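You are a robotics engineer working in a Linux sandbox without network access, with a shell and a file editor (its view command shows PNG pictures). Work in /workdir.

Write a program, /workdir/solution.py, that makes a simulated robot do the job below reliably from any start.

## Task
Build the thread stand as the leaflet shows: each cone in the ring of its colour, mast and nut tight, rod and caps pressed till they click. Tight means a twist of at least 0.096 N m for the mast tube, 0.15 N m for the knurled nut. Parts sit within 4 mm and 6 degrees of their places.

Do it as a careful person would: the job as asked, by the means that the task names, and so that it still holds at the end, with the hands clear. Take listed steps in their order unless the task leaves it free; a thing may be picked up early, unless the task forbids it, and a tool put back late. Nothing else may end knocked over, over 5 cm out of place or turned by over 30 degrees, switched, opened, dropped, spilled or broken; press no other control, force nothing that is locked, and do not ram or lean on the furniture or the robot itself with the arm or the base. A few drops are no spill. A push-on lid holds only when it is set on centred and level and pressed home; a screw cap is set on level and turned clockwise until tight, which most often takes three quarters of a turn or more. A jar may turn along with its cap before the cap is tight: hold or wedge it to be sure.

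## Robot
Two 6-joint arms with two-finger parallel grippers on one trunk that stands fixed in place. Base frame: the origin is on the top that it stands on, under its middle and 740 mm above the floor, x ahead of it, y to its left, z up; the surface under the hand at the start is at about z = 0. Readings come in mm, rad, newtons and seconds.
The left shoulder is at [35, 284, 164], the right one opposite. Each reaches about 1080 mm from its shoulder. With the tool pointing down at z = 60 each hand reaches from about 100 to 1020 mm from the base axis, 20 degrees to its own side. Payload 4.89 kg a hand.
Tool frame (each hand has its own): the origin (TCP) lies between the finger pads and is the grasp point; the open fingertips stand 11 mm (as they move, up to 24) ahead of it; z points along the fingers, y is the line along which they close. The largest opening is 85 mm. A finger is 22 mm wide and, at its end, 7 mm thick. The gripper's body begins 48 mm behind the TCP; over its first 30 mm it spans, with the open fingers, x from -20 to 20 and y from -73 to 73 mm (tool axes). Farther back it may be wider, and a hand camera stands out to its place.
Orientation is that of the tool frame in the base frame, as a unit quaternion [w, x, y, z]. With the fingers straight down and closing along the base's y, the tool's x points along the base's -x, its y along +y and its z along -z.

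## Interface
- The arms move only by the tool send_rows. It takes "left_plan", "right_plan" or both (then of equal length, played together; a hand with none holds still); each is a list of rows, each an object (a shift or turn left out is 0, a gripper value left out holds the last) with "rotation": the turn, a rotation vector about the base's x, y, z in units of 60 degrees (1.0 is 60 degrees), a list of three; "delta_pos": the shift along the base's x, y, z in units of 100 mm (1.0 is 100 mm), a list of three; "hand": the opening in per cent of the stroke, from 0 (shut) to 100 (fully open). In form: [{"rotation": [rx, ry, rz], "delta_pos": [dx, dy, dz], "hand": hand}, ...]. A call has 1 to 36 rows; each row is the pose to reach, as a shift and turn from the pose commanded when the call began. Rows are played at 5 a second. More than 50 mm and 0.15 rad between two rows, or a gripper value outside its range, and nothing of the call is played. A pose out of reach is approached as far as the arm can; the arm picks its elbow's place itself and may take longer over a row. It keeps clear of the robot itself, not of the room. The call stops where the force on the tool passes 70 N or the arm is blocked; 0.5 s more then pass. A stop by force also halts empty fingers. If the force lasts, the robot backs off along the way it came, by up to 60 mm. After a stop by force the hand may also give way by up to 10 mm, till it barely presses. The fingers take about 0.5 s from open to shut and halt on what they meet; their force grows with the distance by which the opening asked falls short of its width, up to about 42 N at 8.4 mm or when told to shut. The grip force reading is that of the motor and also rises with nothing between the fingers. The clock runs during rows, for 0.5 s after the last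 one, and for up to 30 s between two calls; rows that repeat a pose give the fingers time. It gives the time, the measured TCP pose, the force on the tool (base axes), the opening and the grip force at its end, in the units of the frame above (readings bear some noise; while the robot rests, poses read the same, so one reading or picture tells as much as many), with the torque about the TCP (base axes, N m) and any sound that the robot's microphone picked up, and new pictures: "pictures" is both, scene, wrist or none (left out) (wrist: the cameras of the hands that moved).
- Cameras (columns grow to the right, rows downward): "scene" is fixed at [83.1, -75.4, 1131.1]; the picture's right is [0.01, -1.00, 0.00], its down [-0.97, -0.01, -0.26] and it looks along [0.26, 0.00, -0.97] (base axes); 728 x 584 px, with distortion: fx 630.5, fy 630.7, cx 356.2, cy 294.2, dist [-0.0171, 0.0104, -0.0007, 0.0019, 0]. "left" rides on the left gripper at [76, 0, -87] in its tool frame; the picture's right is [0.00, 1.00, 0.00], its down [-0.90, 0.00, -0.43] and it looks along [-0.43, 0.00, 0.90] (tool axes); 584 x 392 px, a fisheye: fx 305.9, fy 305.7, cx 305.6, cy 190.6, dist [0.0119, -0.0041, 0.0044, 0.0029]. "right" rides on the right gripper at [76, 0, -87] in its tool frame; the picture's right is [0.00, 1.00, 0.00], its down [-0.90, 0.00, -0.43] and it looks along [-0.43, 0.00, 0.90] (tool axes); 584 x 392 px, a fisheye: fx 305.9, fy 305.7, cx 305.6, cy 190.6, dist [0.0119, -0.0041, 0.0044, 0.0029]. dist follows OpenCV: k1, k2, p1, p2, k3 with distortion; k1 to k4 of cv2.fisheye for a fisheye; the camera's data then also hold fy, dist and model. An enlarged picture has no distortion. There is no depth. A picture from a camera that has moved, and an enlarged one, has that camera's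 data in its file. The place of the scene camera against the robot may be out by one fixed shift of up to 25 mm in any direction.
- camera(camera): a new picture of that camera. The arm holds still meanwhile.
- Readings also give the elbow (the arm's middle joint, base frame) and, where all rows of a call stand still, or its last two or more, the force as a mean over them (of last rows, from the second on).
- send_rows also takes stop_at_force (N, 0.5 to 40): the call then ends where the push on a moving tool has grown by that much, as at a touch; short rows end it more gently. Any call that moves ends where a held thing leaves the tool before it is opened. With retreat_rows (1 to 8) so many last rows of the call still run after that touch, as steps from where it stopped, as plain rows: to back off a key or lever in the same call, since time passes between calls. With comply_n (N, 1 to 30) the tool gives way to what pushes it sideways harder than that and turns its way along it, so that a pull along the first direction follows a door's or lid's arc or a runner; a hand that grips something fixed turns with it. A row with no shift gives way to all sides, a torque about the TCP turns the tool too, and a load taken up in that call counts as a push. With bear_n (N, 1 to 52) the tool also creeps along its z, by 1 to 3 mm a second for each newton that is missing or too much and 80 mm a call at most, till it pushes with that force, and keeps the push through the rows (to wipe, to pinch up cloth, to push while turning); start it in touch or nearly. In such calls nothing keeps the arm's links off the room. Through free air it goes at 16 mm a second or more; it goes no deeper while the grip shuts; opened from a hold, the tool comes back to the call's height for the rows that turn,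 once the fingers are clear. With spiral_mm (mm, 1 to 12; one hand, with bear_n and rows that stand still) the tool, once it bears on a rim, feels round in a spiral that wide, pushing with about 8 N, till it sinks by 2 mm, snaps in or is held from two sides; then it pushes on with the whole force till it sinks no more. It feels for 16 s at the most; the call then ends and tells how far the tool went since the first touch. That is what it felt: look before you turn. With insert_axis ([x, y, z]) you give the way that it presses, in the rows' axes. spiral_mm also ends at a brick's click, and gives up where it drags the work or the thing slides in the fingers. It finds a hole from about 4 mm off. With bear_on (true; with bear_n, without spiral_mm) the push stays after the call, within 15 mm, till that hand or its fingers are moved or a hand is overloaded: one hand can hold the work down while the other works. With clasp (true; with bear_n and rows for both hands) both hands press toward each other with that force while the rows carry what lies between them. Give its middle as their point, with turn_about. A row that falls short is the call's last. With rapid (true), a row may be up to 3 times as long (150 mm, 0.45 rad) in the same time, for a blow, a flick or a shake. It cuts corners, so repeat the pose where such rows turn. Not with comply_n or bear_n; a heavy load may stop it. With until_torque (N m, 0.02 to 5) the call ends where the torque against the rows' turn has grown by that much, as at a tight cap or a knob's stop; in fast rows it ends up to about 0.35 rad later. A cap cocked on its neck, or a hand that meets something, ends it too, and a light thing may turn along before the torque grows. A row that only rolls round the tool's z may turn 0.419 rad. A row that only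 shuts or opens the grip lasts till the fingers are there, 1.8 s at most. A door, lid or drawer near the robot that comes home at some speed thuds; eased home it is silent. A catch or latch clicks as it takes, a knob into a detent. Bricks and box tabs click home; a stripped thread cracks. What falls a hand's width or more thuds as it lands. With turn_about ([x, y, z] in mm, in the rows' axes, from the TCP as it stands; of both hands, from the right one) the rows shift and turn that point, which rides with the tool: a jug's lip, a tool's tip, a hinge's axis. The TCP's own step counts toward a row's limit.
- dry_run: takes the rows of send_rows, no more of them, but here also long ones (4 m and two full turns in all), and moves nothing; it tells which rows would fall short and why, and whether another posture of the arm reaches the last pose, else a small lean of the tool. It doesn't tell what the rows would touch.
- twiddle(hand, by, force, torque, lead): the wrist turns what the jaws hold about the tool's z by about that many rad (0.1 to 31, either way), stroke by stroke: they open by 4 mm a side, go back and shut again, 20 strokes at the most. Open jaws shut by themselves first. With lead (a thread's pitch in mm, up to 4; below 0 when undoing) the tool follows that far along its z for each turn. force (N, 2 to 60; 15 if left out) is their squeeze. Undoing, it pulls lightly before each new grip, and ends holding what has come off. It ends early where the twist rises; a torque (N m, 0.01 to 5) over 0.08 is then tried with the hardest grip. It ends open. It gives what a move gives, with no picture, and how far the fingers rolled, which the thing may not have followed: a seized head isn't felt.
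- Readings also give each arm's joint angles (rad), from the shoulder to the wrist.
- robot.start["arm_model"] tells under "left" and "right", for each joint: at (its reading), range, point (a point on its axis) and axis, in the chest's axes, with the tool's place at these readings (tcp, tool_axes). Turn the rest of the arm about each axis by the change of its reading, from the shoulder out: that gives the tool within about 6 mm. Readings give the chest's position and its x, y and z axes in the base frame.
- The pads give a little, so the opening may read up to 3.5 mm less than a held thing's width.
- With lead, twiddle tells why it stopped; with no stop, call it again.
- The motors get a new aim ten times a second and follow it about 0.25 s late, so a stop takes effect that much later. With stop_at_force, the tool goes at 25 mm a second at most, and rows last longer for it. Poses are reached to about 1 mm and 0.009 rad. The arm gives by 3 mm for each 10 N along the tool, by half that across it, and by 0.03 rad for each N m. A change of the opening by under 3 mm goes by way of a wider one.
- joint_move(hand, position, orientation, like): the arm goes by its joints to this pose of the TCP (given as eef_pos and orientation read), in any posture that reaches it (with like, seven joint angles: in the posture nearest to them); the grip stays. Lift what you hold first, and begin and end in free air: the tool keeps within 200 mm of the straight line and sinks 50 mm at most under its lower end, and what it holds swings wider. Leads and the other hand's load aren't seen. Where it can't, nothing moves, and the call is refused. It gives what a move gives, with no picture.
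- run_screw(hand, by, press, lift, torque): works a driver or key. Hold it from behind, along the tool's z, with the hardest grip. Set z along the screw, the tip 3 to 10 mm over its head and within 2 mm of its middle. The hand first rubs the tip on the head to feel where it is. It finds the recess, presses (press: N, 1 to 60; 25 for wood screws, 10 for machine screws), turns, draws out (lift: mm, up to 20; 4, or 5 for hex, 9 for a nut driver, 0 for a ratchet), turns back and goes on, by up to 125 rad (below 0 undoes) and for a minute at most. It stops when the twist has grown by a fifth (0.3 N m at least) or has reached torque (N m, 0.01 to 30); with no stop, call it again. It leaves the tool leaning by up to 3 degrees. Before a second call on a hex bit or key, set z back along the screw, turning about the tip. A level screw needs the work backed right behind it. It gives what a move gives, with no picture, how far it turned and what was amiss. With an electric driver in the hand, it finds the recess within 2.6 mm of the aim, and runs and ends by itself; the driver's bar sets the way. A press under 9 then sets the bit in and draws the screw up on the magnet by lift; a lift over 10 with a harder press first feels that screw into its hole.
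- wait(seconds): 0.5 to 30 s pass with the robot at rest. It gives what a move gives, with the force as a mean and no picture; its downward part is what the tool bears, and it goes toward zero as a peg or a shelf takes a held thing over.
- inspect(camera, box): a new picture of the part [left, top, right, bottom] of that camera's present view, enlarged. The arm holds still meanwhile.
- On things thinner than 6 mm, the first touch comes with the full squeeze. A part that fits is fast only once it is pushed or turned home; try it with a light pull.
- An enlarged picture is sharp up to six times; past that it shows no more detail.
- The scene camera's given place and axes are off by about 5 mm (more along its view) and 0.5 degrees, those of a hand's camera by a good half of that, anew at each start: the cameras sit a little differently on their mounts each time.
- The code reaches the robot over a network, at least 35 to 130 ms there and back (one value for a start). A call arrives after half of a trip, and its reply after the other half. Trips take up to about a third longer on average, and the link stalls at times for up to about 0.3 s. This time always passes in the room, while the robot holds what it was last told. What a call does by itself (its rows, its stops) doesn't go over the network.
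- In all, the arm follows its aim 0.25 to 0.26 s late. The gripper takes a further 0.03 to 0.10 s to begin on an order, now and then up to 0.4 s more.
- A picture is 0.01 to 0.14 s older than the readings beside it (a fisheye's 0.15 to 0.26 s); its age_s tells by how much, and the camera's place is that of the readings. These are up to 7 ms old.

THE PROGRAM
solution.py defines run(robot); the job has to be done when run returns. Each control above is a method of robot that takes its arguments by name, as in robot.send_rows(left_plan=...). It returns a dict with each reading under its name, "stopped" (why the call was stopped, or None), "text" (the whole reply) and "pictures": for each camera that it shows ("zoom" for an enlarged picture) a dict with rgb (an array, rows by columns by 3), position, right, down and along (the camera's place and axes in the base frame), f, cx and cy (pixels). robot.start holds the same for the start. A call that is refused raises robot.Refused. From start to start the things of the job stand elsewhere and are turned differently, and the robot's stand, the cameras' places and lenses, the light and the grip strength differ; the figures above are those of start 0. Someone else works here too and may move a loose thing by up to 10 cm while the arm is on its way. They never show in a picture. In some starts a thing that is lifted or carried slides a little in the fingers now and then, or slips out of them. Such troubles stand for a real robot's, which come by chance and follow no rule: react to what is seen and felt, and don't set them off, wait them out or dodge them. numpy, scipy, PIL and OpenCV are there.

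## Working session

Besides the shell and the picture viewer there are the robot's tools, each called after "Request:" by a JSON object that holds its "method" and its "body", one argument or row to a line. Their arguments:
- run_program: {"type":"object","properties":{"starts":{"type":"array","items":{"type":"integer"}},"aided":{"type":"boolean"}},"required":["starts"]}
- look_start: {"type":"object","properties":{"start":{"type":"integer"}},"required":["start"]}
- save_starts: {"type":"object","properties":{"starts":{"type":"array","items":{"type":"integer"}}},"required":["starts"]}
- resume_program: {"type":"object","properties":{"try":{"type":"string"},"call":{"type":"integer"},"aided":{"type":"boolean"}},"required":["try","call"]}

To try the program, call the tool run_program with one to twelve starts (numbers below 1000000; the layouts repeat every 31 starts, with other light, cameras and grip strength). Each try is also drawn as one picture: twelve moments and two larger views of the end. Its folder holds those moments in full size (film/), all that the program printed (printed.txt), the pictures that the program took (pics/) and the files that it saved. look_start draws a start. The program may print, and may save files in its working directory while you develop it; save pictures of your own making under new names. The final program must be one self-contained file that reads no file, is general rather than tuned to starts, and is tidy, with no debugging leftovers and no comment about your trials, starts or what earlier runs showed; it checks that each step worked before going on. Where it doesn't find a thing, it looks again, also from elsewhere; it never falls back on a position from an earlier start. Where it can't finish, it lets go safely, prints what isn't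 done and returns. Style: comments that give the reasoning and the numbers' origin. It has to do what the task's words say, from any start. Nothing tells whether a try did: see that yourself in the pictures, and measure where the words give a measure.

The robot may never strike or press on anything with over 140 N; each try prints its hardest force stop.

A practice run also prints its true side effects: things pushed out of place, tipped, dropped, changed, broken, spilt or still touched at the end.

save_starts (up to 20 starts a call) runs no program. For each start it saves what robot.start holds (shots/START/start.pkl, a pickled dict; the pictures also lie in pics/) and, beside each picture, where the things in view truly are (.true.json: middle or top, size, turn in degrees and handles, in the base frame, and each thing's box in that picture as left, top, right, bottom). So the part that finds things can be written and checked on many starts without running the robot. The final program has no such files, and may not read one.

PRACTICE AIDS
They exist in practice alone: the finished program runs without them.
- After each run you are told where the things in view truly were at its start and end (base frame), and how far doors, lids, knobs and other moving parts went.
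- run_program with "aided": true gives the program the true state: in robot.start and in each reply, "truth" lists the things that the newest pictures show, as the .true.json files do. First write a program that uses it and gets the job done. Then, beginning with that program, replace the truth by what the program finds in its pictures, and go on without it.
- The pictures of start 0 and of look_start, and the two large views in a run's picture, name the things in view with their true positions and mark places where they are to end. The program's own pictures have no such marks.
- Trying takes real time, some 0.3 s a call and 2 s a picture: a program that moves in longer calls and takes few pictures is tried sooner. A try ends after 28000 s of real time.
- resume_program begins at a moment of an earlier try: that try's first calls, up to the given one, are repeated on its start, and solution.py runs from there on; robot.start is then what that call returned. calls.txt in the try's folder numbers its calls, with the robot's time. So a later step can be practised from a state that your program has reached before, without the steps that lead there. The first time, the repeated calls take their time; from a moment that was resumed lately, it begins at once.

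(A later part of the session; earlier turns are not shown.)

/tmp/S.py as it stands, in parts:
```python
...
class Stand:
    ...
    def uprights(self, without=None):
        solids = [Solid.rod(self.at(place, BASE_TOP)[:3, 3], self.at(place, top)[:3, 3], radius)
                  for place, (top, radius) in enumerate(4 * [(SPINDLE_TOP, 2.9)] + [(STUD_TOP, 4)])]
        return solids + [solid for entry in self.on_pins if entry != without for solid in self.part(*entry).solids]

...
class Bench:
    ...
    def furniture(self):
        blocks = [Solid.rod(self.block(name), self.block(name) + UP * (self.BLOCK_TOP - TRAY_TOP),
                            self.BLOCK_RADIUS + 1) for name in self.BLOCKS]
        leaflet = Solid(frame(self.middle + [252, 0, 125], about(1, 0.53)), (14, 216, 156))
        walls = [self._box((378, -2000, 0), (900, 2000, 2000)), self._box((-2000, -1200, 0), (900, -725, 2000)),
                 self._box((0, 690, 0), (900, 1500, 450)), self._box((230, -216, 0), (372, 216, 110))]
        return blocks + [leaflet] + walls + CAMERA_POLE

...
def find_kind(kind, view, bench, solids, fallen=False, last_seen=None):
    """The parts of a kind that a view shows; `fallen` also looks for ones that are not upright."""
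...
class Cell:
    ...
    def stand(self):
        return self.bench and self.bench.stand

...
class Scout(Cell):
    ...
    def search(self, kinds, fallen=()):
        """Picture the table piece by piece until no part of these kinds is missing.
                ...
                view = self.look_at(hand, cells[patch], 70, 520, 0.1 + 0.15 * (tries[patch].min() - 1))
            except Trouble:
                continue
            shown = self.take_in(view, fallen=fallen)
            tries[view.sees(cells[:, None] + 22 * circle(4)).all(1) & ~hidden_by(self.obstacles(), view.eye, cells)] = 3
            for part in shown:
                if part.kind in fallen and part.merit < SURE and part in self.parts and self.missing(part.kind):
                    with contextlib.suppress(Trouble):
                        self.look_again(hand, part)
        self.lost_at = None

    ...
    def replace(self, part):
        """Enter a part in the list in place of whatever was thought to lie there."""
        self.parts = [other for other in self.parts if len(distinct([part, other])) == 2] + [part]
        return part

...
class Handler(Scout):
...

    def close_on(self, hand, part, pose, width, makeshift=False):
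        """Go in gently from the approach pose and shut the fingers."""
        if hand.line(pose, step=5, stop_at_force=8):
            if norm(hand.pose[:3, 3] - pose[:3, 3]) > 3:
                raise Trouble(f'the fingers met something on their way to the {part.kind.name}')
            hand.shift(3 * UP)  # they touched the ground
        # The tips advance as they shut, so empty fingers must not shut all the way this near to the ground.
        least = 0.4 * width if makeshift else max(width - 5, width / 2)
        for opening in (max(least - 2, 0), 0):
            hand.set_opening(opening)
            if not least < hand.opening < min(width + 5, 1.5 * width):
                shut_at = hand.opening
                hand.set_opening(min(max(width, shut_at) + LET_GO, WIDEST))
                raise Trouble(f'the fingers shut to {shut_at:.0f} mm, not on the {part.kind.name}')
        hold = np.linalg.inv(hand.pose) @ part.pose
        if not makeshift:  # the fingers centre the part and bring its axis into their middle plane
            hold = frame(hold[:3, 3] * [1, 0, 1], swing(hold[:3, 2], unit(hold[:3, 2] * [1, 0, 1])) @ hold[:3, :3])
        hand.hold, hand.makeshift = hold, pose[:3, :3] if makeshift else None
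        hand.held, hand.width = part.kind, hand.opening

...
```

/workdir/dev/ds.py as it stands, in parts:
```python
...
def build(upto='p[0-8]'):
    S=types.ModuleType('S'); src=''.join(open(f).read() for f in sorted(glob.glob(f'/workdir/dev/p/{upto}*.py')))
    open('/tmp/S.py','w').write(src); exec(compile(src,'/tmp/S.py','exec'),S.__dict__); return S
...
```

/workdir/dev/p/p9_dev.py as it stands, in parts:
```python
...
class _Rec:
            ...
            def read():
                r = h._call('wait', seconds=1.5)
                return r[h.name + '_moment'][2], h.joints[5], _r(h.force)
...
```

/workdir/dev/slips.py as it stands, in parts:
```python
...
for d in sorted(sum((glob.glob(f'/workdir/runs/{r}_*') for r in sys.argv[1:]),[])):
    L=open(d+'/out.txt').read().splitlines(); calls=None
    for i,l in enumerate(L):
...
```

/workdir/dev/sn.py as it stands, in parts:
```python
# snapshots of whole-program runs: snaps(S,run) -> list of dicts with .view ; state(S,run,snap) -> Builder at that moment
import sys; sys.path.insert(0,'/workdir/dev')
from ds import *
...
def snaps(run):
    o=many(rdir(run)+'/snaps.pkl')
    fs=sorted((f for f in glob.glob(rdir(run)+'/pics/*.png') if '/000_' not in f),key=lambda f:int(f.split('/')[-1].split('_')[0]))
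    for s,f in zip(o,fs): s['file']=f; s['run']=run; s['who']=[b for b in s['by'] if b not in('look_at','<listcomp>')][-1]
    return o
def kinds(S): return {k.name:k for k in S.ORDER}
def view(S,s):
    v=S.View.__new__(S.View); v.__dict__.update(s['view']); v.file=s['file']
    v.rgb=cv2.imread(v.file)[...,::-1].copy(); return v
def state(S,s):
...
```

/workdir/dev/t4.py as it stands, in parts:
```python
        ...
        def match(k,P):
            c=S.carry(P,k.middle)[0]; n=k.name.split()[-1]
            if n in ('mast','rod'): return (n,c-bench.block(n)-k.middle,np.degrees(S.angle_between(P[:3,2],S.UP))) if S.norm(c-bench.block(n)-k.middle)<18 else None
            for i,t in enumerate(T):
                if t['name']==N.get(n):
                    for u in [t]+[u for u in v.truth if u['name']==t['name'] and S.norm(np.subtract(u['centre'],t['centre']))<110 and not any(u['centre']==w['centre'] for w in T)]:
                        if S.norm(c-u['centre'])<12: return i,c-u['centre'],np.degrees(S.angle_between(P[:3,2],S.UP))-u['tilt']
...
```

```bash
cd /workdir; cat dev/ds.py | head -30; cat > dev/slender.py <<'E'
# candidates of lying mast/rod in all pictures after drops -> /tmp/cands.pkl
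import sys,re,os; sys.path.insert(0,'/workdir/dev')
from sn import *
import multiprocessing as mp
def intervals():
    out=[]
    for d in sorted(glob.glob('/workdir/runs/02[4-9]_*')+glob.glob('/workdir/runs/03*')):
        if not os.path.exists(d+'/out.txt'): continue
        L=open(d+'/out.txt').read().split('\n'); n=0; open_=None
        for l in L:
            q=re.match(r'\[(\d+)',l); n=int(q[1]) if q else n
            m=re.search(r'TEST DROP (mast|rod)|the (mast|rod) slipped',l)
            if m and not open_: open_=(m[1] or m[2],n)
            if open_ and ('close_on '+open_[0] in l or 'FAILED' in l or 'END' in l):
                out.append((d.split('/')[-1].replace('start',''),*open_,n)); open_=None
    return out+[('028_152','rod',925,1040)]
def jobs():
    J=[]
    for run,k,a,b in intervals():
        J+=[(run,k,a,s) for s in snaps(run) if a<=s['n']<=b and s['who'] in('search','look_again')][:9]
    return J
E
cat > /tmp/c.py <<'E'
import sys; sys.path.insert(0,'/workdir/dev')
from slender import *
S=build(); S.distinct0=S.distinct
class L(list):
    def __getitem__(s,i): return list(s)
def work(j):
    run,k,a,s=j; v=view(S,s); b,h=state(S,s); kind=kinds(S)[k]
    S.distinct=lambda p:L(S.distinct0(p)[:3])
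    f=S.find_kind(kind,v,b.bench,b.bench.furniture()+b.stand.uprights(),True)
    return [(run,k,a,s['n'],p.pose,p.merit) for p in f]
if __name__=='__main__':
    J=jobs(); print(len(J))
    with mp.Pool(2) as p: R=sum(p.map(work,J,1),[])
    pickle.dump(R,open('/tmp/cands.pkl','wb')); print(len(R))
E
export OMP_NUM_THREADS=1 OPENBLAS_NUM_THREADS=1; time python3 /tmp/c.py
```

```text
# loader for the survey data set
import sys,glob,pickle,numpy as np,cv2,os
sys.path[:0]=['/workdir','/workdir/dev']
np.set_printoptions(precision=2,suppress=True,linewidth=170)
import types
def build(upto='p[0-8]'):
    S=types.ModuleType('S'); src=''.join(open(f).read() for f in sorted(glob.glob(f'/workdir/dev/p/{upto}*.py')))
    open('/tmp/S.py','w').write(src); exec(compile(src,'/tmp/S.py','exec'),S.__dict__); return S
STARTS=[31,4,7,8,10,11,13,15,18,24,27]
def load(S,st,cal=True):
    d=f'/workdir/runs/015_start{st}'; data,truth,b=pickle.load(open(d+'/data.pkl','rb'))
    fs=[f for f in sorted(glob.glob(d+'/pics/*.png')) if '/000_' not in f]; out=[]
    C=pickle.load(open(d+'/cal.pkl','rb')) if cal and os.path.exists(d+'/cal.pkl') else None
    for f,(h,tag,vd,tr) in zip(fs,data):
        v=S.View.__new__(S.View); v.__dict__.update(vd); v.rgb=cv2.imread(f)[...,::-1].copy(); v.hand=h; v.truth=tr; v.file=f
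        v.tag,v.t=(tag,None) if isinstance(tag,str) else tag
        if C: v.correct(C[h])
        out.append(v)
    return out,truth,b
def mont(ims,out,cols,size=292):
    o=[]
    for im in ims:
        k=size/max(im.shape[:2]); im=cv2.resize(im,None,fx=k,fy=k,interpolation=cv2.INTER_AREA); t=np.zeros((size,size,3),np.uint8); t[:im.shape[0],:im.shape[1]]=im[:size,:size]; o.append(t)
    while len(o)%cols: o.append(o[0]*0)
    cv2.imwrite(out,np.vstack([np.hstack(o[i:i+cols]) for i in range(0,len(o),cols)])[...,::-1])
112
84
real	3m34.991s
user	6m56.035s
sys	0m2.284s
```

```bash
cd /workdir; ls; ls dev dev/p; wc -l dev/p/*; cat dev/build.sh; cat dev/ed.py
```

```text
dev
pics
runs
shots
solution.py
start0
v
dev:
after.sh
build.sh
cal.py
cal0_left.npy
cal0_right.npy
calls.py
ctx.sh
droptest.py
ds.py
ed.py
fake.py
guard.py
lint.py
meas.py
mont.py
p
p_021
p_024
p_027
pecks.py
plan_test.py
probe.py
reach.py
resume.py
room.py
show.py
slender.py
slips.py
sn.py
stat1.py
stats.py
stats2.py
sum.sh
survey_run.py
t1.py
t2.py
t3.py
t4.py
t5.py
t6.py
t7.py
t8.py
vx.py
x1.py
x2.py
x3.py
x4.py
x5.py
x6.py
x7.py
xlib.py

dev/p:
p0_head.py
p1_arm.py
p2a_shapes.py
p2b_bench.py
p3a_view.py
p3b_fit.py
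p4_find.py
p5_hand.py
p6_cell.py
p7a_scout.py
p7b_handler.py
p8_builder.py
p9_dev.py
   104 dev/p/p0_head.py
   214 dev/p/p1_arm.py
   205 dev/p/p2a_shapes.py
    49 dev/p/p2b_bench.py
    79 dev/p/p3a_view.py
   134 dev/p/p3b_fit.py
   218 dev/p/p4_find.py
   190 dev/p/p5_hand.py
   242 dev/p/p6_cell.py
   218 dev/p/p7a_scout.py
   308 dev/p/p7b_handler.py
   349 dev/p/p8_builder.py
   180 dev/p/p9_dev.py
  2490 total
#!/bin/bash
# usage: dev/build.sh [final]
cd /workdir
if [ "$1" = final ]; then cat dev/p/p[0-8]*.py > solution.py; else cat dev/p/p[0-9]*.py > solution.py; fi
cat dev/p/p[0-8]*.py > /tmp/lint_me.py; python3 dev/lint.py /tmp/lint_me.py | grep -v 'self in top'
# sub(file_prefix, old, new): exact, unique replacement in dev/p
import glob
def sub(pre,old,new,count=1):
    p=glob.glob(f'/workdir/dev/p/{pre}*.py')[0]; s=open(p).read()
    assert s.count(old)==count or (count==0 and old in s),(pre,s.count(old),old[:70])
    open(p,'w').write(s.replace(old,new))
def cut(pre,start,end,new):
    p=glob.glob(f'/workdir/dev/p/{pre}*.py')[0]; s=open(p).read(); assert s.count(start)==1,(pre,start)
    i=s.index(start); j=s.index(end,i+1) if end else len(s)
    open(p,'w').write(s[:i]+new+s[j:])
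```

```bash
cd /workdir; cat dev/p/p0_head.py dev/p/p2a_shapes.py dev/p/p2b_bench.py
```

```text
"""Build the thread stand in the leaflet's order.

Mast, four pads, four holders, four cones, four caps, rod, guide, nut.

The hand cameras are calibrated on the rings of the base and then survey the
table. Each part is found again from close by, gripped, measured in the fingers
and fed onto its pin with a light touch; depth, clicks, twist and a last picture
tell whether it sits. Lengths are in mm and angles in rad, in the base frame
unless a comment says otherwise.
"""
import contextlib
import itertools
import re
from collections import namedtuple

import cv2
import numpy as np
from scipy import ndimage
from scipy.spatial import ConvexHull
from scipy.spatial.transform import Rotation


class Trouble(Exception):
    """A step did not work; the caller may try again in another way."""


# --------------------------------------------------------------------- geometry

UP = np.array([0.0, 0.0, 1.0])
FINGERS_DOWN = np.diag([-1.0, 1.0, -1.0])


def norm(v):
    return np.sqrt(np.einsum('...i,...i', v, v))


def unit(v):
    v = np.asarray(v, float)
    return v / np.maximum(norm(v), 1e-12)[..., None]


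def rotation(vector):
    return Rotation.from_rotvec(vector).as_matrix()


def turn_of(matrix):
    return Rotation.from_matrix(matrix).as_rotvec()


def about(axis, angle):
    """Rotation(s) about x, y or z (axis 0, 1 or 2)."""
    return rotation(np.multiply.outer(angle, np.eye(3)[axis]))


def angle_between(a, b):
    return np.arctan2(norm(np.cross(a, b)), np.einsum('...i,...i', a, b))


def swing(a, b):
    """The shortest rotation that takes direction a to direction b."""
    axis = np.cross(a, b)
    if norm(axis) < 1e-9:
        axis = np.cross(a, np.eye(3)[np.argmin(np.abs(a))])
    return rotation(unit(axis) * angle_between(a, b))


def wrap(angle, period=2 * np.pi):
    return (angle + period / 2) % period - period / 2


def frame(position=(0, 0, 0), axes=np.eye(3)):
    """4 x 4 pose(s) from position(s) and axes."""
    position, axes = np.asarray(position, float), np.asarray(axes)
    pose = np.zeros(np.broadcast_shapes(position.shape[:-1], axes.shape[:-2]) + (4, 4))
    pose[..., :3, :3], pose[..., :3, 3], pose[..., 3, 3] = axes, position, 1
    return pose


def shifted(pose, shift):
    return frame(pose[..., :3, 3] + shift, pose[..., :3, :3])


def turned_about(pose, point, axes):
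    return frame(point, axes) @ shifted(pose, -point)


def carry(pose, points):
    """Points given in a pose's own frame, in the frame that the pose is given in."""
    return points @ np.swapaxes(pose[..., :3, :3], -1, -2) + pose[..., None, :3, 3]


def blend(a, b, fractions):
    """Poses on the straight way from a to b."""
    fractions = np.asarray(fractions, float)[:, None]
    turn = turn_of(b[:3, :3] @ a[:3, :3].T)
    return frame(a[:3, 3] + fractions * (b[:3, 3] - a[:3, 3]), rotation(fractions * turn) @ a[:3, :3])


def circle(count):
    """Unit vectors evenly round the z axis."""
    angles = np.arange(count) * 2 * np.pi / count
    return np.stack([np.cos(angles), np.sin(angles), 0 * angles], -1)


# ------------------------------------------------------------------- the things
# All sizes were measured in calibrated close-ups, to about 0.3 mm for the parts
# and 5 mm for the furniture. A part's own frame has z along its axis, from its foot.

Edges = namedtuple('Edges', 'points normals lengths outer paint')


def turned(profile):
    """Corners of a convex piece turned from a profile of (radius, height)."""
    ring = circle(4 * int(4 + max(profile)[0] / 4))
    return np.concatenate([radius * ring + UP * height for radius, height in profile])


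def all_round(corners, count):
    return [corners @ about(2, 2 * np.pi * k / count).T for k in range(count)]


class Shape:
    """What a thing looks like: convex pieces, and circles drawn on them, sampled along their edges.

    `painted` lists the pieces that have the thing's telling colour. `circles` holds
    (centre, radius, +1 facing up or -1 down, +1 if that colour is inside or -1 outside).
    """

    girth_doubt = 1e-4

    def __init__(self, pieces, circles, painted):
        self.planes, self.painted, rows = [], list(painted), []
        for index, corners in enumerate(pieces):
            hull = ConvexHull(corners)
            self.planes.append(np.unique(hull.equations.round(7), axis=0))
            for (face, corner), other in np.ndenumerate(hull.neighbors):
                normals = hull.equations[[face, other], :3]
                if face < other and normals[0] @ normals[1] < 0.9999:
                    a, b = corners[np.delete(hull.simplices[face], corner)]
                    count = int(norm(b - a) / 4) + 1
                    rows += [(*(a + (k + 0.5) / count * (b - a)), *((b - a) / count), *normals.ravel(), index, 0)
                             for k in range(count)]
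        for centre, radius, facing, paint in circles:
            ring = circle(int(16 + radius))
            rows += [(*(centre + radius * out), *np.cross(UP, out) * 2 * np.pi * radius / len(ring),
                      *UP * facing, *UP * facing, -1, paint) for out in ring]
        self.points, self.steps, self.face, self.other_face, rest = np.split(np.array(rows), (3, 6, 9, 12), 1)
        self.piece, self.paint = rest.astype(int).T
        self.sharp = ((self.face * self.other_face).sum(1) < 0.75) | (self.piece < 0)
        self.middle = (self.points.min(0) + self.points.max(0)) / 2 * UP
        self.span = norm(self.points - self.middle).max()

    def edges(self, view, pose):
        """The edges that the view should show of the thing at a pose.

        `normals` stand square to the edge and to the line of sight, `lengths` are foreshortened, `outer`
        marks the silhouette. `paint` is +1 where the colour ends along the normal, -1 where it begins.
        """
        sight = (view.eye - pose[:3, 3]) @ pose[:3, :3] - self.points
        front, other_front = (self.face * sight).sum(1) > 0, (self.other_face * sight).sum(1) > 0
        use = (front != other_front) | (front & self.sharp)
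        rim, points, sight, piece = (front != other_front)[use], self.points[use], unit(sight[use]), self.piece[use]
        shown, outer, on_paint = np.ones_like(rim), rim.copy(), np.zeros_like(rim)
        for index, planes in enumerate(self.planes):
            slopes = sight @ planes[:, :3].T
            cuts = -(points @ planes[:, :3].T + planes[:, 3] + 0.02) / np.where(slopes == 0, 1e-9, slopes)
            enter, leave = np.where(slopes < 0, cuts, -np.inf).max(1), np.where(slopes < 0, np.inf, cuts).min(1)
            crossed = (enter < leave) & (piece != index)
            shown &= ~(crossed & (leave > 0.1))
            outer &= ~crossed
            on_paint |= crossed & (index in self.painted)
        normals = np.cross(self.steps[use], sight)
        normals *= np.where(rim & ((normals * (self.face + self.other_face)[use]).sum(1) < 0), -1, 1)[:, None]
        paint = rim * (np.isin(piece, self.painted).astype(int) - on_paint) + self.paint[use]
        edges = Edges(carry(pose, points), unit(normals) @ pose[:3, :3].T, norm(normals), outer, paint)
        return pick_edges(edges, shown)


def pick_edges(edges, which):
    return Edges(*(column[which] for column in edges))


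class Kind(Shape):
    """A sort of part: turned sections (the first `coloured` of them in its colour), a bore, ribs or wire arms.

    `fallen` lists the tilts, other than upright, at which it comes to rest.
    """

    def __init__(self, name, colour, sections, bore, fallen, coloured=9, ribs=(), arms=()):
        self.name, self.colour, self.bore, self.fallen = name, colour, bore, fallen
        self.height = max(height for section in sections for _, height in section)
        self.sections = list(sections)
        self.wires = [(a + UP * 8, b + UP * 8) for a, b in arms]
        self.period = np.pi / 4 if ribs else np.pi / 2 if arms else None
        pieces = [turned(section) for section in sections]
        circles = [(UP * self.height, bore, 1, 0), (UP * 0, bore, -1, 0)] if bore else []
        if ribs:
            pieces += all_round(np.array([(r, y, z) for r, z in ribs for y in (-1.1, 1.1)]
                                         + [(7, y, z) for _, z in (ribs[0], ribs[-1]) for y in (-1.1, 1.1)]), 8)
            self.sections.append(ribs)
        painted = range(len(pieces))[:coloured + 8 * bool(ribs)]
        for root, eye in self.wires:
            wire = turned([(1.2, 0), (1.2, norm(eye - root) - 5)]) @ swing(UP, unit(eye - root)).T + root
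            pieces += [wire, turned([(5.6, -0.4), (5.6, 0.4)]) + eye]
            circles += [(eye + UP * 0.4 * facing, 3.2, facing, 0) for facing in (1, -1)]
        super().__init__(pieces, circles, painted)
        self.radius = max(radius for section in self.sections for radius, _ in section)
        self.sprawl = norm(self.points[:, :2]).max()
        self.girth_doubt = 0.3 / self.sprawl
        self.sparse = self.points[np.unique(np.rint(self.points / 10), axis=0, return_index=True)[1]]
        self.spot = UP * np.mean([height for section in sections[:coloured or 9] for _, height in section])

    def resting(self, place, tilt=0.0, heading=0.0):
        """Its pose with its middle over a place on a level surface."""
        axes = about(2, heading) @ about(1, tilt)
        return frame(place - axes @ self.middle * [1, 1, 0] - UP * (self.points @ axes[2]).min(), axes)


SPINDLES = 48.0 * np.array([[1, 1, 0], [-1, 1, 0], [-1, -1, 0], [1, -1, 0]])
BASE_TOP, RING_TOP, STUD_TOP, SPINDLE_TOP = 16.0, 16.4, 30.0, 142.0
RING_RADII = 31.0, 37.8
COLOURS = 'red', 'teal', 'yellow', 'purple'

MAST = Kind('mast', None, [[(9.5, 122), (9.5, 148), (9.15, 150)], [(6, 0), (6, 122)]], 4.1, [1.55], coloured=0)
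PAD = Kind('pad', 'white', [[(27, 0), (28, 1), (28, 11), (27, 12)]], 3.8, [1.57])
HOLDER = Kind('holder', 'black', [[(21, 0), (21, 3)], [(8, 3), (8, 38)]], 3.8, [1.75, 3.14],
              ribs=[(21, 3), (21, 11), (16.8, 34), (13, 38)])
CONES = {colour: Kind(colour + ' cone', colour, [[(25, 4), (28, 7), (21.5, 88), (17, 92)], [(28, 0), (28, 4)],
                                                  [(11.7, 92), (11.7, 100)]], 6.0, [1.65], coloured=1)
         for colour in COLOURS}
CAP = Kind('cap', 'white', [[(18, 0), (18, 3)], [(9, 3), (9, 17.2), (7.5, 18.7)]], 0.0, [2.13, 3.14])
ROD = Kind('rod', None, [[(4, 0), (4, 93)], [(7, 93), (7, 96)], [(3, 96), (3, 121), (2, 122)]], 0.0, [1.54],
           coloured=0)
GUIDE = Kind('guide', None, [[(12, 0), (13, 1), (13, 15), (12, 16)]], 3.6, [], coloured=0,
             arms=[(12.5 * unit(eye), eye) for eye in SPINDLES])
NUT = Kind('nut', 'yellow', [[(13.9, 4), (13.9, 15.2), (13.1, 16)], [(8, 0), (8, 4)]], 3.3, [1.57, 3.14])
BASE = Shape([turned([(3, BASE_TOP), (3, SPINDLE_TOP - 1.5), (1.6, SPINDLE_TOP)]) + place for place in SPINDLES],
             [(place + UP * RING_TOP, radius, 1, paint)
              for place in SPINDLES for radius, paint in zip(RING_RADII, (-1, 1))], [])
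SPINDLE_TIP = Shape([turned([(3, -14), (3, -1.5), (1.6, 0)])], [], [])
RINGS = SPINDLES[:, None] + np.mean(RING_RADII) * circle(24) + UP * (RING_TOP + 1)

ORDER = [MAST] + 4 * [PAD] + 4 * [HOLDER] + list(CONES.values()) + 4 * [CAP] + [ROD, GUIDE, NUT]

# Heights over the table: the top of the pin (or tube) that takes a part, the
# part's foot where it first meets resistance, and its foot when it is home.
Seat = namedtuple('Seat', 'pin touch home')
SEATS = {MAST: Seat(STUD_TOP, 21.0, BASE_TOP), PAD: Seat(SPINDLE_TOP, BASE_TOP, BASE_TOP),
         **{kind: Seat(SPINDLE_TOP, 28.0, 28.0) for kind in (HOLDER, *CONES.values())},
         CAP: Seat(SPINDLE_TOP, 130.0, 128.4), ROD: Seat(166.0, 142.0, 141.0),
         GUIDE: Seat(263.0, 237.0, 237.0), NUT: Seat(263.0, 259.0, 253.0)}


class Part:
    """A part at a pose; its merit tells how well the pictures bore that out."""

    def __init__(self, kind, pose, merit=1.0):
        self.kind, self.pose, self.merit = kind, pose, merit
        self.middle, self.points = carry(pose, kind.middle)[0], carry(pose, kind.sparse)
        self.in_block = kind in (MAST, ROD) and pose[2, 2] > 0.9
        rods = [(UP * section[0][1], UP * section[-1][1], max(section)[0]) for section in kind.sections]
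        for root, eye in kind.wires:
            rods += [(root, eye, 1.5), (eye - UP, eye + UP, 6)]
        self.solids = [Solid.rod(*carry(pose, np.array([a, b])), radius) for a, b, radius in rods]

    def distance(self, points):
        return min(solid.distance(points).min() for solid in self.solids)


class Stand:
    """The base and what is on its pins. A place is the number of a spindle, or CENTRE."""

    CENTRE, HALF = 4, 92.0

    def __init__(self, pose):
        self.pose = pose
        self.colours = None  # of the rings, spindle by spindle
        self.on_pins = []  # (kind, place)

    def at(self, place, height):
        return self.pose @ frame(np.vstack([SPINDLES, 0 * UP])[place] + UP * height)

    def part(self, kind, place):
        return Part(kind, self.at(place, SEATS[kind].home))

    def free_places(self, kind):
        if kind in CONES.values():
            places = [self.colours.index(kind.colour)]
        else:
            places = range(4) if SEATS[kind].pin == SPINDLE_TOP else [self.CENTRE]
        return [place for place in places if (kind, place) not in self.on_pins]

    def top(self):
        return max([SPINDLE_TOP] + [SEATS[kind].home + kind.height for kind, _ in self.on_pins])

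    def plate(self):
        return Solid(self.at(self.CENTRE, BASE_TOP / 2), (self.HALF, self.HALF, BASE_TOP / 2))

    def uprights(self, without=None):
        solids = [Solid.rod(self.at(place, BASE_TOP)[:3, 3], self.at(place, top)[:3, 3], radius)
                  for place, (top, radius) in enumerate(4 * [(SPINDLE_TOP, 2.9)] + [(STUD_TOP, 4)])]
        return solids + [solid for entry in self.on_pins if entry != without for solid in self.part(*entry).solids]

    def claims(self, part):
        """Whether a seemingly loose part is really one on a pin, or the white inside of a ring."""
        pins = carry(self.pose, SPINDLES[:, None] + np.outer(np.arange(BASE_TOP, SPINDLE_TOP, 2), UP))
        return part.distance(pins) < -4 or any(solid.distance(part.middle) < 3 for solid in self.uprights())


TRAY_TOP = 8.0


class Bench:
    """The table with its trays, blocks, leaflet and walls, placed by the point between the trays."""

    TRAY_HALF, TRAY_ASIDE = 144.0, 290.0
    BLOCKS = {'mast': (100.0, -395.0), 'rod': (100.0, -325.0)}
    BLOCK_RADIUS, BLOCK_TOP = 20.0, 38.0

    def __init__(self, middle):
        self.middle = np.array([*middle, 0.0])
        self.stand = None

    def _box(self, low, high):
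        return Solid.box(self.middle + low, self.middle + high)

    def block(self, name):
        return self.middle + [*self.BLOCKS[name], TRAY_TOP]

    def surfaces(self):
        trays = [self._box((-self.TRAY_HALF, y - self.TRAY_HALF, -50), (self.TRAY_HALF, y + self.TRAY_HALF, TRAY_TOP))
                 for y in (self.TRAY_ASIDE, -self.TRAY_ASIDE)]
        table = self._box((-2000, -2000, -500), (2000, 2000, 0))
        return trays + [table] + ([self.stand.plate()] if self.stand else [])

    def furniture(self):
        blocks = [Solid.rod(self.block(name), self.block(name) + UP * (self.BLOCK_TOP - TRAY_TOP),
                            self.BLOCK_RADIUS + 1) for name in self.BLOCKS]
        leaflet = Solid(frame(self.middle + [252, 0, 125], about(1, 0.53)), (14, 216, 156))
        walls = [self._box((378, -2000, 0), (900, 2000, 2000)), self._box((-2000, -1200, 0), (900, -725, 2000)),
                 self._box((0, 690, 0), (900, 1500, 450)), self._box((230, -216, 0), (372, 216, 110))]
        return blocks + [leaflet] + walls + CAMERA_POLE

    def level(self, points):
        """Height of the surface under the points."""
        return np.max([(solid.distance(points * [1, 1, 0] + 4 * UP) < 0) * (solid.pose[2, 3] + solid.half[2])
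                       for solid in self.surfaces()], 0)

    def even(self, place, radius):
        return np.ptp(self.level(place + radius * circle(16))) == 0

    def holds(self, points, margin=0.0):
        """Whether points are over the open table: not beyond its edges, not under the leaflet."""
        x, y = np.moveaxis(points[..., :2] - self.middle[:2], -1, 0)
        on_table = (x > -420 + margin) & (x < 372 - margin) & (y > -720 + margin) & (y < 670 - margin)
        return on_table & ((x < 168 - margin) | (np.abs(y) > 211 + margin))
```

```bash
cd /workdir; cat dev/p/p4_find.py
```

```text
# --------------------------------------------------------------- finding things

def find_bench(views):
    """Place the bench by its two grey trays, which are far less red than the wood round them."""
    cell = 3.0
    local = level_grid((0, 0), (174, 465), cell, 0)[..., :2]
    outside = (np.abs(np.abs(local) - [0, Bench.TRAY_ASIDE]) - (Bench.TRAY_HALF - 4)).max(-1)  # a 4 mm wooden rim
    pattern = (np.clip(outside / cell, -1, 1) * (np.abs(outside) < 24)).astype(np.float32)
    pattern[pattern > 0] *= -pattern[pattern < 0].sum() / pattern[pattern > 0].sum()
    score = 0
    for view in views:
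        grid, colours, seen = view.plan((390, 0), (390, 900), cell, TRAY_TOP)
        warmth = log_colours(colours) @ [2, 0, -1]
        sides = np.clip((warmth - np.percentile(warmth[seen], (8, 70)).mean()) / 0.2, -1, 1) * seen
        score = score + cv2.filter2D(sides, -1, pattern, borderType=cv2.BORDER_CONSTANT) / np.abs(pattern).sum()
    return Bench(grid.reshape(-1, 3)[np.argmax(score), :2]) if score.max() > 0.4 else None


def spots(view, kind):
    """Pixels at the middle of spots of the kind's colour and size, the clearest first."""
    zoom = min(1.0, 0.4 / view.scale(view.on_level(view.size / 2, kind.spot[2])))
    scale = zoom * view.scale(view.on_level(view.size / 2, kind.spot[2]))
    small = likeness(cv2.resize(view.rgb, None, fx=zoom, fy=zoom, interpolation=cv2.INTER_AREA), kind.colour)
    inside, outside = [cv2.GaussianBlur(small, (0, 0), share * kind.radius * scale) for share in (0.5, 0.15)]
    beyond = (min(kind.span, 2.1 * kind.radius) + 8) * scale
    around = [ndimage.shift(outside, way[:2] * beyond, order=0, mode='nearest') for way in circle(10)]
    contrast = inside - np.sort(around, 0)[-4]  # a neighbour may fill three of the ten directions
    peaks = (contrast == ndimage.maximum_filter(contrast, int(1.5 * kind.radius * scale))) & (contrast > 0.17)
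    return (np.argwhere(peaks)[np.argsort(-contrast[peaks]), ::-1] + 0.5) / zoom - 0.5


def sweep(shape, view, seeds, reach):
    """Slide each seed pose over the table to where the picture's edges run as the shape's do; the best first."""
    level = np.median(shape.edges(view, seeds[0]).points[:, 2])
    places = np.array([carry(seed, shape.middle)[0, :2] for seed in seeds])
    room = int(shape.span) + 30
    grid, colours, seen = view.plan((places.min(0) + places.max(0)) / 2, np.ptp(places, axis=0) / 2 + reach + room,
                                    1.0, level)
    # Directions are doubled, so that the two senses of an edge count alike.
    along_x, along_y = np.gradient(cv2.GaussianBlur(log_colours(colours), (0, 0), 0.7), axis=(0, 1))
    field = ((along_x + 1j * along_y) ** 2).sum(-1)
    field *= seen / (np.abs(field) + 0.003)
    field = cv2.GaussianBlur(np.dstack([field.real, field.imag]).astype(np.float32), (0, 0), 0.8)
    found = []
    for seed, place in zip(seeds, places):
        edges = shape.edges(view, seed)
        points, beside = [view.on_level(view.project(edges.points + out), level)[:, :2] for out in (0, edges.normals)]
        doubled = (unit(beside - points) @ [1, 1j]) ** 2 * edges.lengths / edges.lengths.sum()
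        pattern = np.zeros((2 * room + 1, 2 * room + 1, 2), np.float32)
        np.add.at(pattern, tuple(np.clip(np.rint(points - place).astype(int) + room, 0, 2 * room).T),
                  np.c_[doubled.real, doubled.imag])
        x, y = np.maximum(np.rint(place - grid[0, 0, :2] - reach - room).astype(int), 0)
        scores = cv2.matchTemplate(field[x:, y:][:2 * (reach + room), :2 * (reach + room)], pattern, cv2.TM_CCORR)
        if abs(seed[2, 2]) < 0.2:  # a long straight rim fits a lying part too, but just as well a bit farther along
            widened, along = ndimage.maximum_filter(scores, 3), 0.7 * shape.span * seed[:2, 2]
            scores -= 0.7 * np.maximum(*[ndimage.shift(widened, way * along, order=0, cval=0.5) for way in (1, -1)])
        i, j = np.unravel_index(np.argmax(scores), scores.shape)
        found.append((scores.max(), shifted(seed, np.r_[grid[x + i + room, y + j + room, :2] - place, 0])))
    return [pose for score, pose in sorted(found, key=lambda entry: -entry[0]) if score > 0.12]


def fit_base(views, pose, solids, reach, calibrate=None):
    """The base's pose from its rings and spindles, and the least support that one of the views gives it."""
    prior = frame(pose[:3, 3] * [1, 1, 0], about(2, np.arctan2(pose[1, 0], pose[0, 0])))
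    doubt = (50, 50, 5, 0.003, 0.003, 1) if calibrate else (50, 50, 1, 0.005, 0.005, 1)
    pose = fit(BASE, views, prior, np.geomspace(reach, 3, 4), prior, doubt, 'ring', calibrate, solids)
    pose = fit(BASE, views, pose, (2, 1.5, 1, 0.7), prior, doubt, None, calibrate, solids)
    return pose, min(borne_out * (in_sight > 0.08) for borne_out, in_sight in
                     (support(BASE, view, pose, solids) for view in views))


def ring_colours(view, pose):
    """The order of the four colours round the base that fits the picture best."""
    seen = view.sees(carry(pose, RINGS))
    names = [[colour_name(rgb) for rgb in ring[shown]] for ring, shown in zip(view.colours(carry(pose, RINGS)), seen)]
    return max(itertools.permutations(COLOURS),
               key=lambda order: sum(np.sqrt(ring.count(colour)) for ring, colour in zip(names, order)))


def loose_doubt(kind, pose, bench):
    """A loose part may lie anywhere, but its height and tilt are known, unless it lies or spans an edge."""
    upward = np.abs(pose[2, :3])
    play = 0.6 if upward[2] > 0.99 and bench.even(pose[:3, 3], kind.sprawl + 10) else 3.0
    lever = kind.sprawl if upward[2] > 0.5 else np.array([kind.span, kind.span, kind.sprawl])
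    return np.r_[1 / (upward / play + 0.02), 1 / ((1 - upward) * lever / play + 1)]


def close_fit(kind, views, pose, prior, doubt, solids=()):
    """The last, fine part of a fit. Ribs and wires, 2 mm thick, catch only from near: they get several starts."""
    reaches = (1.3, 1.3) if kind.wires else (3, 2, 1.3)
    spins = np.arange(-2, 3) * 3.3 / kind.sprawl * (0.5 if kind.wires else 1) if kind.period else [0.0]
    options = [(fit(kind, views, pose @ spun, reaches, prior @ spun, doubt, solids=solids), prior @ spun)
               for spun in frame(axes=about(2, spins))]
    pose, prior = max(options, key=lambda option: len(options) > 1 and support(kind, views[-1], option[0])[0])
    return fit(kind, views, pose, (1.3, 0.8, 0.6), prior, doubt, solids=solids)


def has_colour(kind, view, pose):
    edges = kind.edges(view, pose)
    edges = pick_edges(edges, (edges.paint > 0) & view.sees(edges.points))
    if len(edges.points) < 4:
        return not kind.colour
    inside, outside = [view.colours(edges.points + out * edges.normals) for out in (-2.5, 2.5)]
    name = colour_name(np.median(inside, 0))
    right = name in ('grey', 'wood') if kind.colour in ('black', 'white') else name == kind.colour
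    return right and np.median(likeness(inside, kind.colour) - likeness(outside, kind.colour)) > 0.08


def find_kind(kind, view, bench, solids, fallen=False, last_seen=None):
    """The parts of a kind that a view shows; `fallen` also looks for ones that are not upright."""
    found = []
    spins = frame(axes=about(2, np.arange(0, kind.period or 0.1, 0.16)))

    def judge(pose, prior):
        pose = close_fit(kind, [view], pose, prior, loose_doubt(kind, prior, bench))
        borne_out, in_sight = support(kind, view, pose, solids)
        bottom = carry(pose, kind.points)[:, 2].min()
        enough = 0.6
        if kind in (MAST, ROD) and pose[2, 2] < 0.9:
            # From afar it shows but faintly. Unlike a tray's rim, it fits worse when slid along itself.
            enough = max(0.6 if view.scale(pose[:3, 3]) > 1.6 else 0.42,
                         *(support(kind, view, pose @ frame(way * UP))[0] + 0.15 for way in (-45, 45)))
        if borne_out > enough and in_sight > 0.55 and -9 < bottom < BASE_TOP + 18 and has_colour(kind, view, pose):
            # Seen from one side, a flat part also fits fairly well when tilted: upright has the benefit.
            found.append(Part(kind, pose, borne_out * in_sight ** 0.3 - 0.07 * (pose[2, 2] < 0.995)))
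        return borne_out

    def resting_at(pixel, tilt, heading):
        spot = carry(kind.resting(0 * UP, tilt, heading), kind.spot)[0]
        level = bench.level(view.on_level(pixel, spot[2]))
        return kind.resting(view.on_level(pixel, level + spot[2]) - spot, tilt, heading)

    def settle_on(pixel, tilts, headings):
        """Judge the two resting poses that, drawn to a spot's outline, match it best."""
        options = []
        for tilt, heading in itertools.product(tilts, headings):
            prior = resting_at(pixel, tilt, heading)
            pose = fit(kind, [view], prior, kind.span * np.array([0.5, 0.3, 0.15, 0.1]), prior,
                       loose_doubt(kind, prior, bench), kind.colour)
            options.append((outline_match(kind, view, pose), pose, prior))
        options.sort(key=lambda option: -option[0])
        return max([judge(pose, prior) for match, pose, prior in options[:2] if match > 0.5], default=0.0)

    def sweep_twice(seeds, reach, turns):
        for rough in sweep(kind, view, seeds, reach)[:8]:
            middle = carry(rough, kind.middle)[0]
            if bench.level(middle) == BASE_TOP:  # the seeds lie lower than that
                rough = shifted(rough, (view.eye - middle) * (BASE_TOP - TRAY_TOP / 2) / (view.eye - middle)[2])
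            finer = turned_about(rough, carry(rough, kind.middle)[0], about(2, turns))
            for pose in sweep(kind, view, finer, 12 if rough[2, 2] > 0.9 else 60)[:1]:
                if judge(pose, pose) > 0.85:
                    return

    def doubtful():
        return not any(part.merit > 0.75 for part in found)

    if last_seen is not None:
        for pose in sweep(kind, view, last_seen @ spins, 15)[:1]:
            judge(pose, pose)
    if not kind.colour:  # bare metal mirrors its surroundings and is known by its edges alone
        if kind is not GUIDE and view.sees(bench.block(kind.name)[None] + UP * kind.height)[0]:
            sweep_twice([kind.resting(bench.block(kind.name))], 25, [0.0])
        if kind is GUIDE or (fallen and doubtful()):
            centre = view.on_level(view.size / 2, TRAY_TOP / 2)
            sweep_twice([kind.resting(centre, sum(kind.fallen), heading)
                         for heading in np.arange(0, kind.period or 2 * np.pi, 0.06)],
                        min(280, int(0.55 * view.size[0] / view.scale(centre))), np.linspace(-0.06, 0.06, 9))
        if kind is not GUIDE and fallen and not found:  # the tray may have been moved, with the block on it
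            places = level_grid(bench.block(kind.name)[:2], (100, 100), 50, TRAY_TOP).reshape(-1, 3)
            sweep_twice([kind.resting(place) for place in places], 27, [0.0])
        return distinct(found)[:1]
    headings = np.arange(10) * np.pi / 5
    for rank, pixel in enumerate(spots(view, kind)):
        place = view.on_level(pixel, kind.spot[2] / 2)
        names = map(colour_name, view.colours(place + 0.6 * kind.radius * circle(8)))
        if not (bench.holds(place, -20) and view.sees(place[None])[0]) or (
                kind.colour in COLOURS and kind.colour not in names):
            continue
        best = settle_on(pixel, [0.0], [0.0])
        if 0.4 < best < 0.85:  # it may lean on an edge
            best = max(best, settle_on(pixel, [0.3], headings))
        if best < 0.75 and (fallen or kind in CONES.values()):
            best = max(best, settle_on(pixel, kind.fallen, headings))
        if fallen and best < 0.75 and (best > 0.4 or rank == 0):  # shadows spoil its outline: go by all edges
            for tilt in (0.0, 0.2, 0.4, *kind.fallen):
                seeds = [resting_at(pixel, tilt, heading) @ spin
                         for heading in np.arange(16 if 0 < tilt < 3 else 1) * np.pi / 8 for spin in spins]
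                for pose in sweep(kind, view, seeds, 15)[:2 if len(seeds) > 8 else 1]:
                    judge(pose, pose)
    return found


def distinct(parts):
    """Of parts that claim the same place, keep the best."""
    kept = []
    for part in sorted(parts, key=lambda part: -part.merit):
        if all(norm(part.middle - other.middle) > 0.7 * (part.kind.radius + other.kind.radius)
               and other.distance(part.middle) > 0 for other in kept):
            kept.append(part)
    return kept


def best_fit(kind, views, starts, doubt, solids=(), good=0.88):
    """Fit from one start after the other until the views bear the result out well."""
    best = Part(kind, starts[0], 0.0)
    for start in starts:
        # A cone's windings offer many false edges, so its coloured outline is sought first.
        pose = fit(kind, views, start, (7, 4) * (kind in CONES.values()), start, doubt, kind.colour, solids=solids)
        pose = close_fit(kind, views, pose, start, doubt, solids)
        supports = [support(kind, view, pose, solids)[0] for view in views]
        merit = (min(supports) + np.mean(supports)) / 2
        if merit > best.merit + 0.02:
            best = Part(kind, pose, merit)
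        if best.merit > good:
            break
    return best
```

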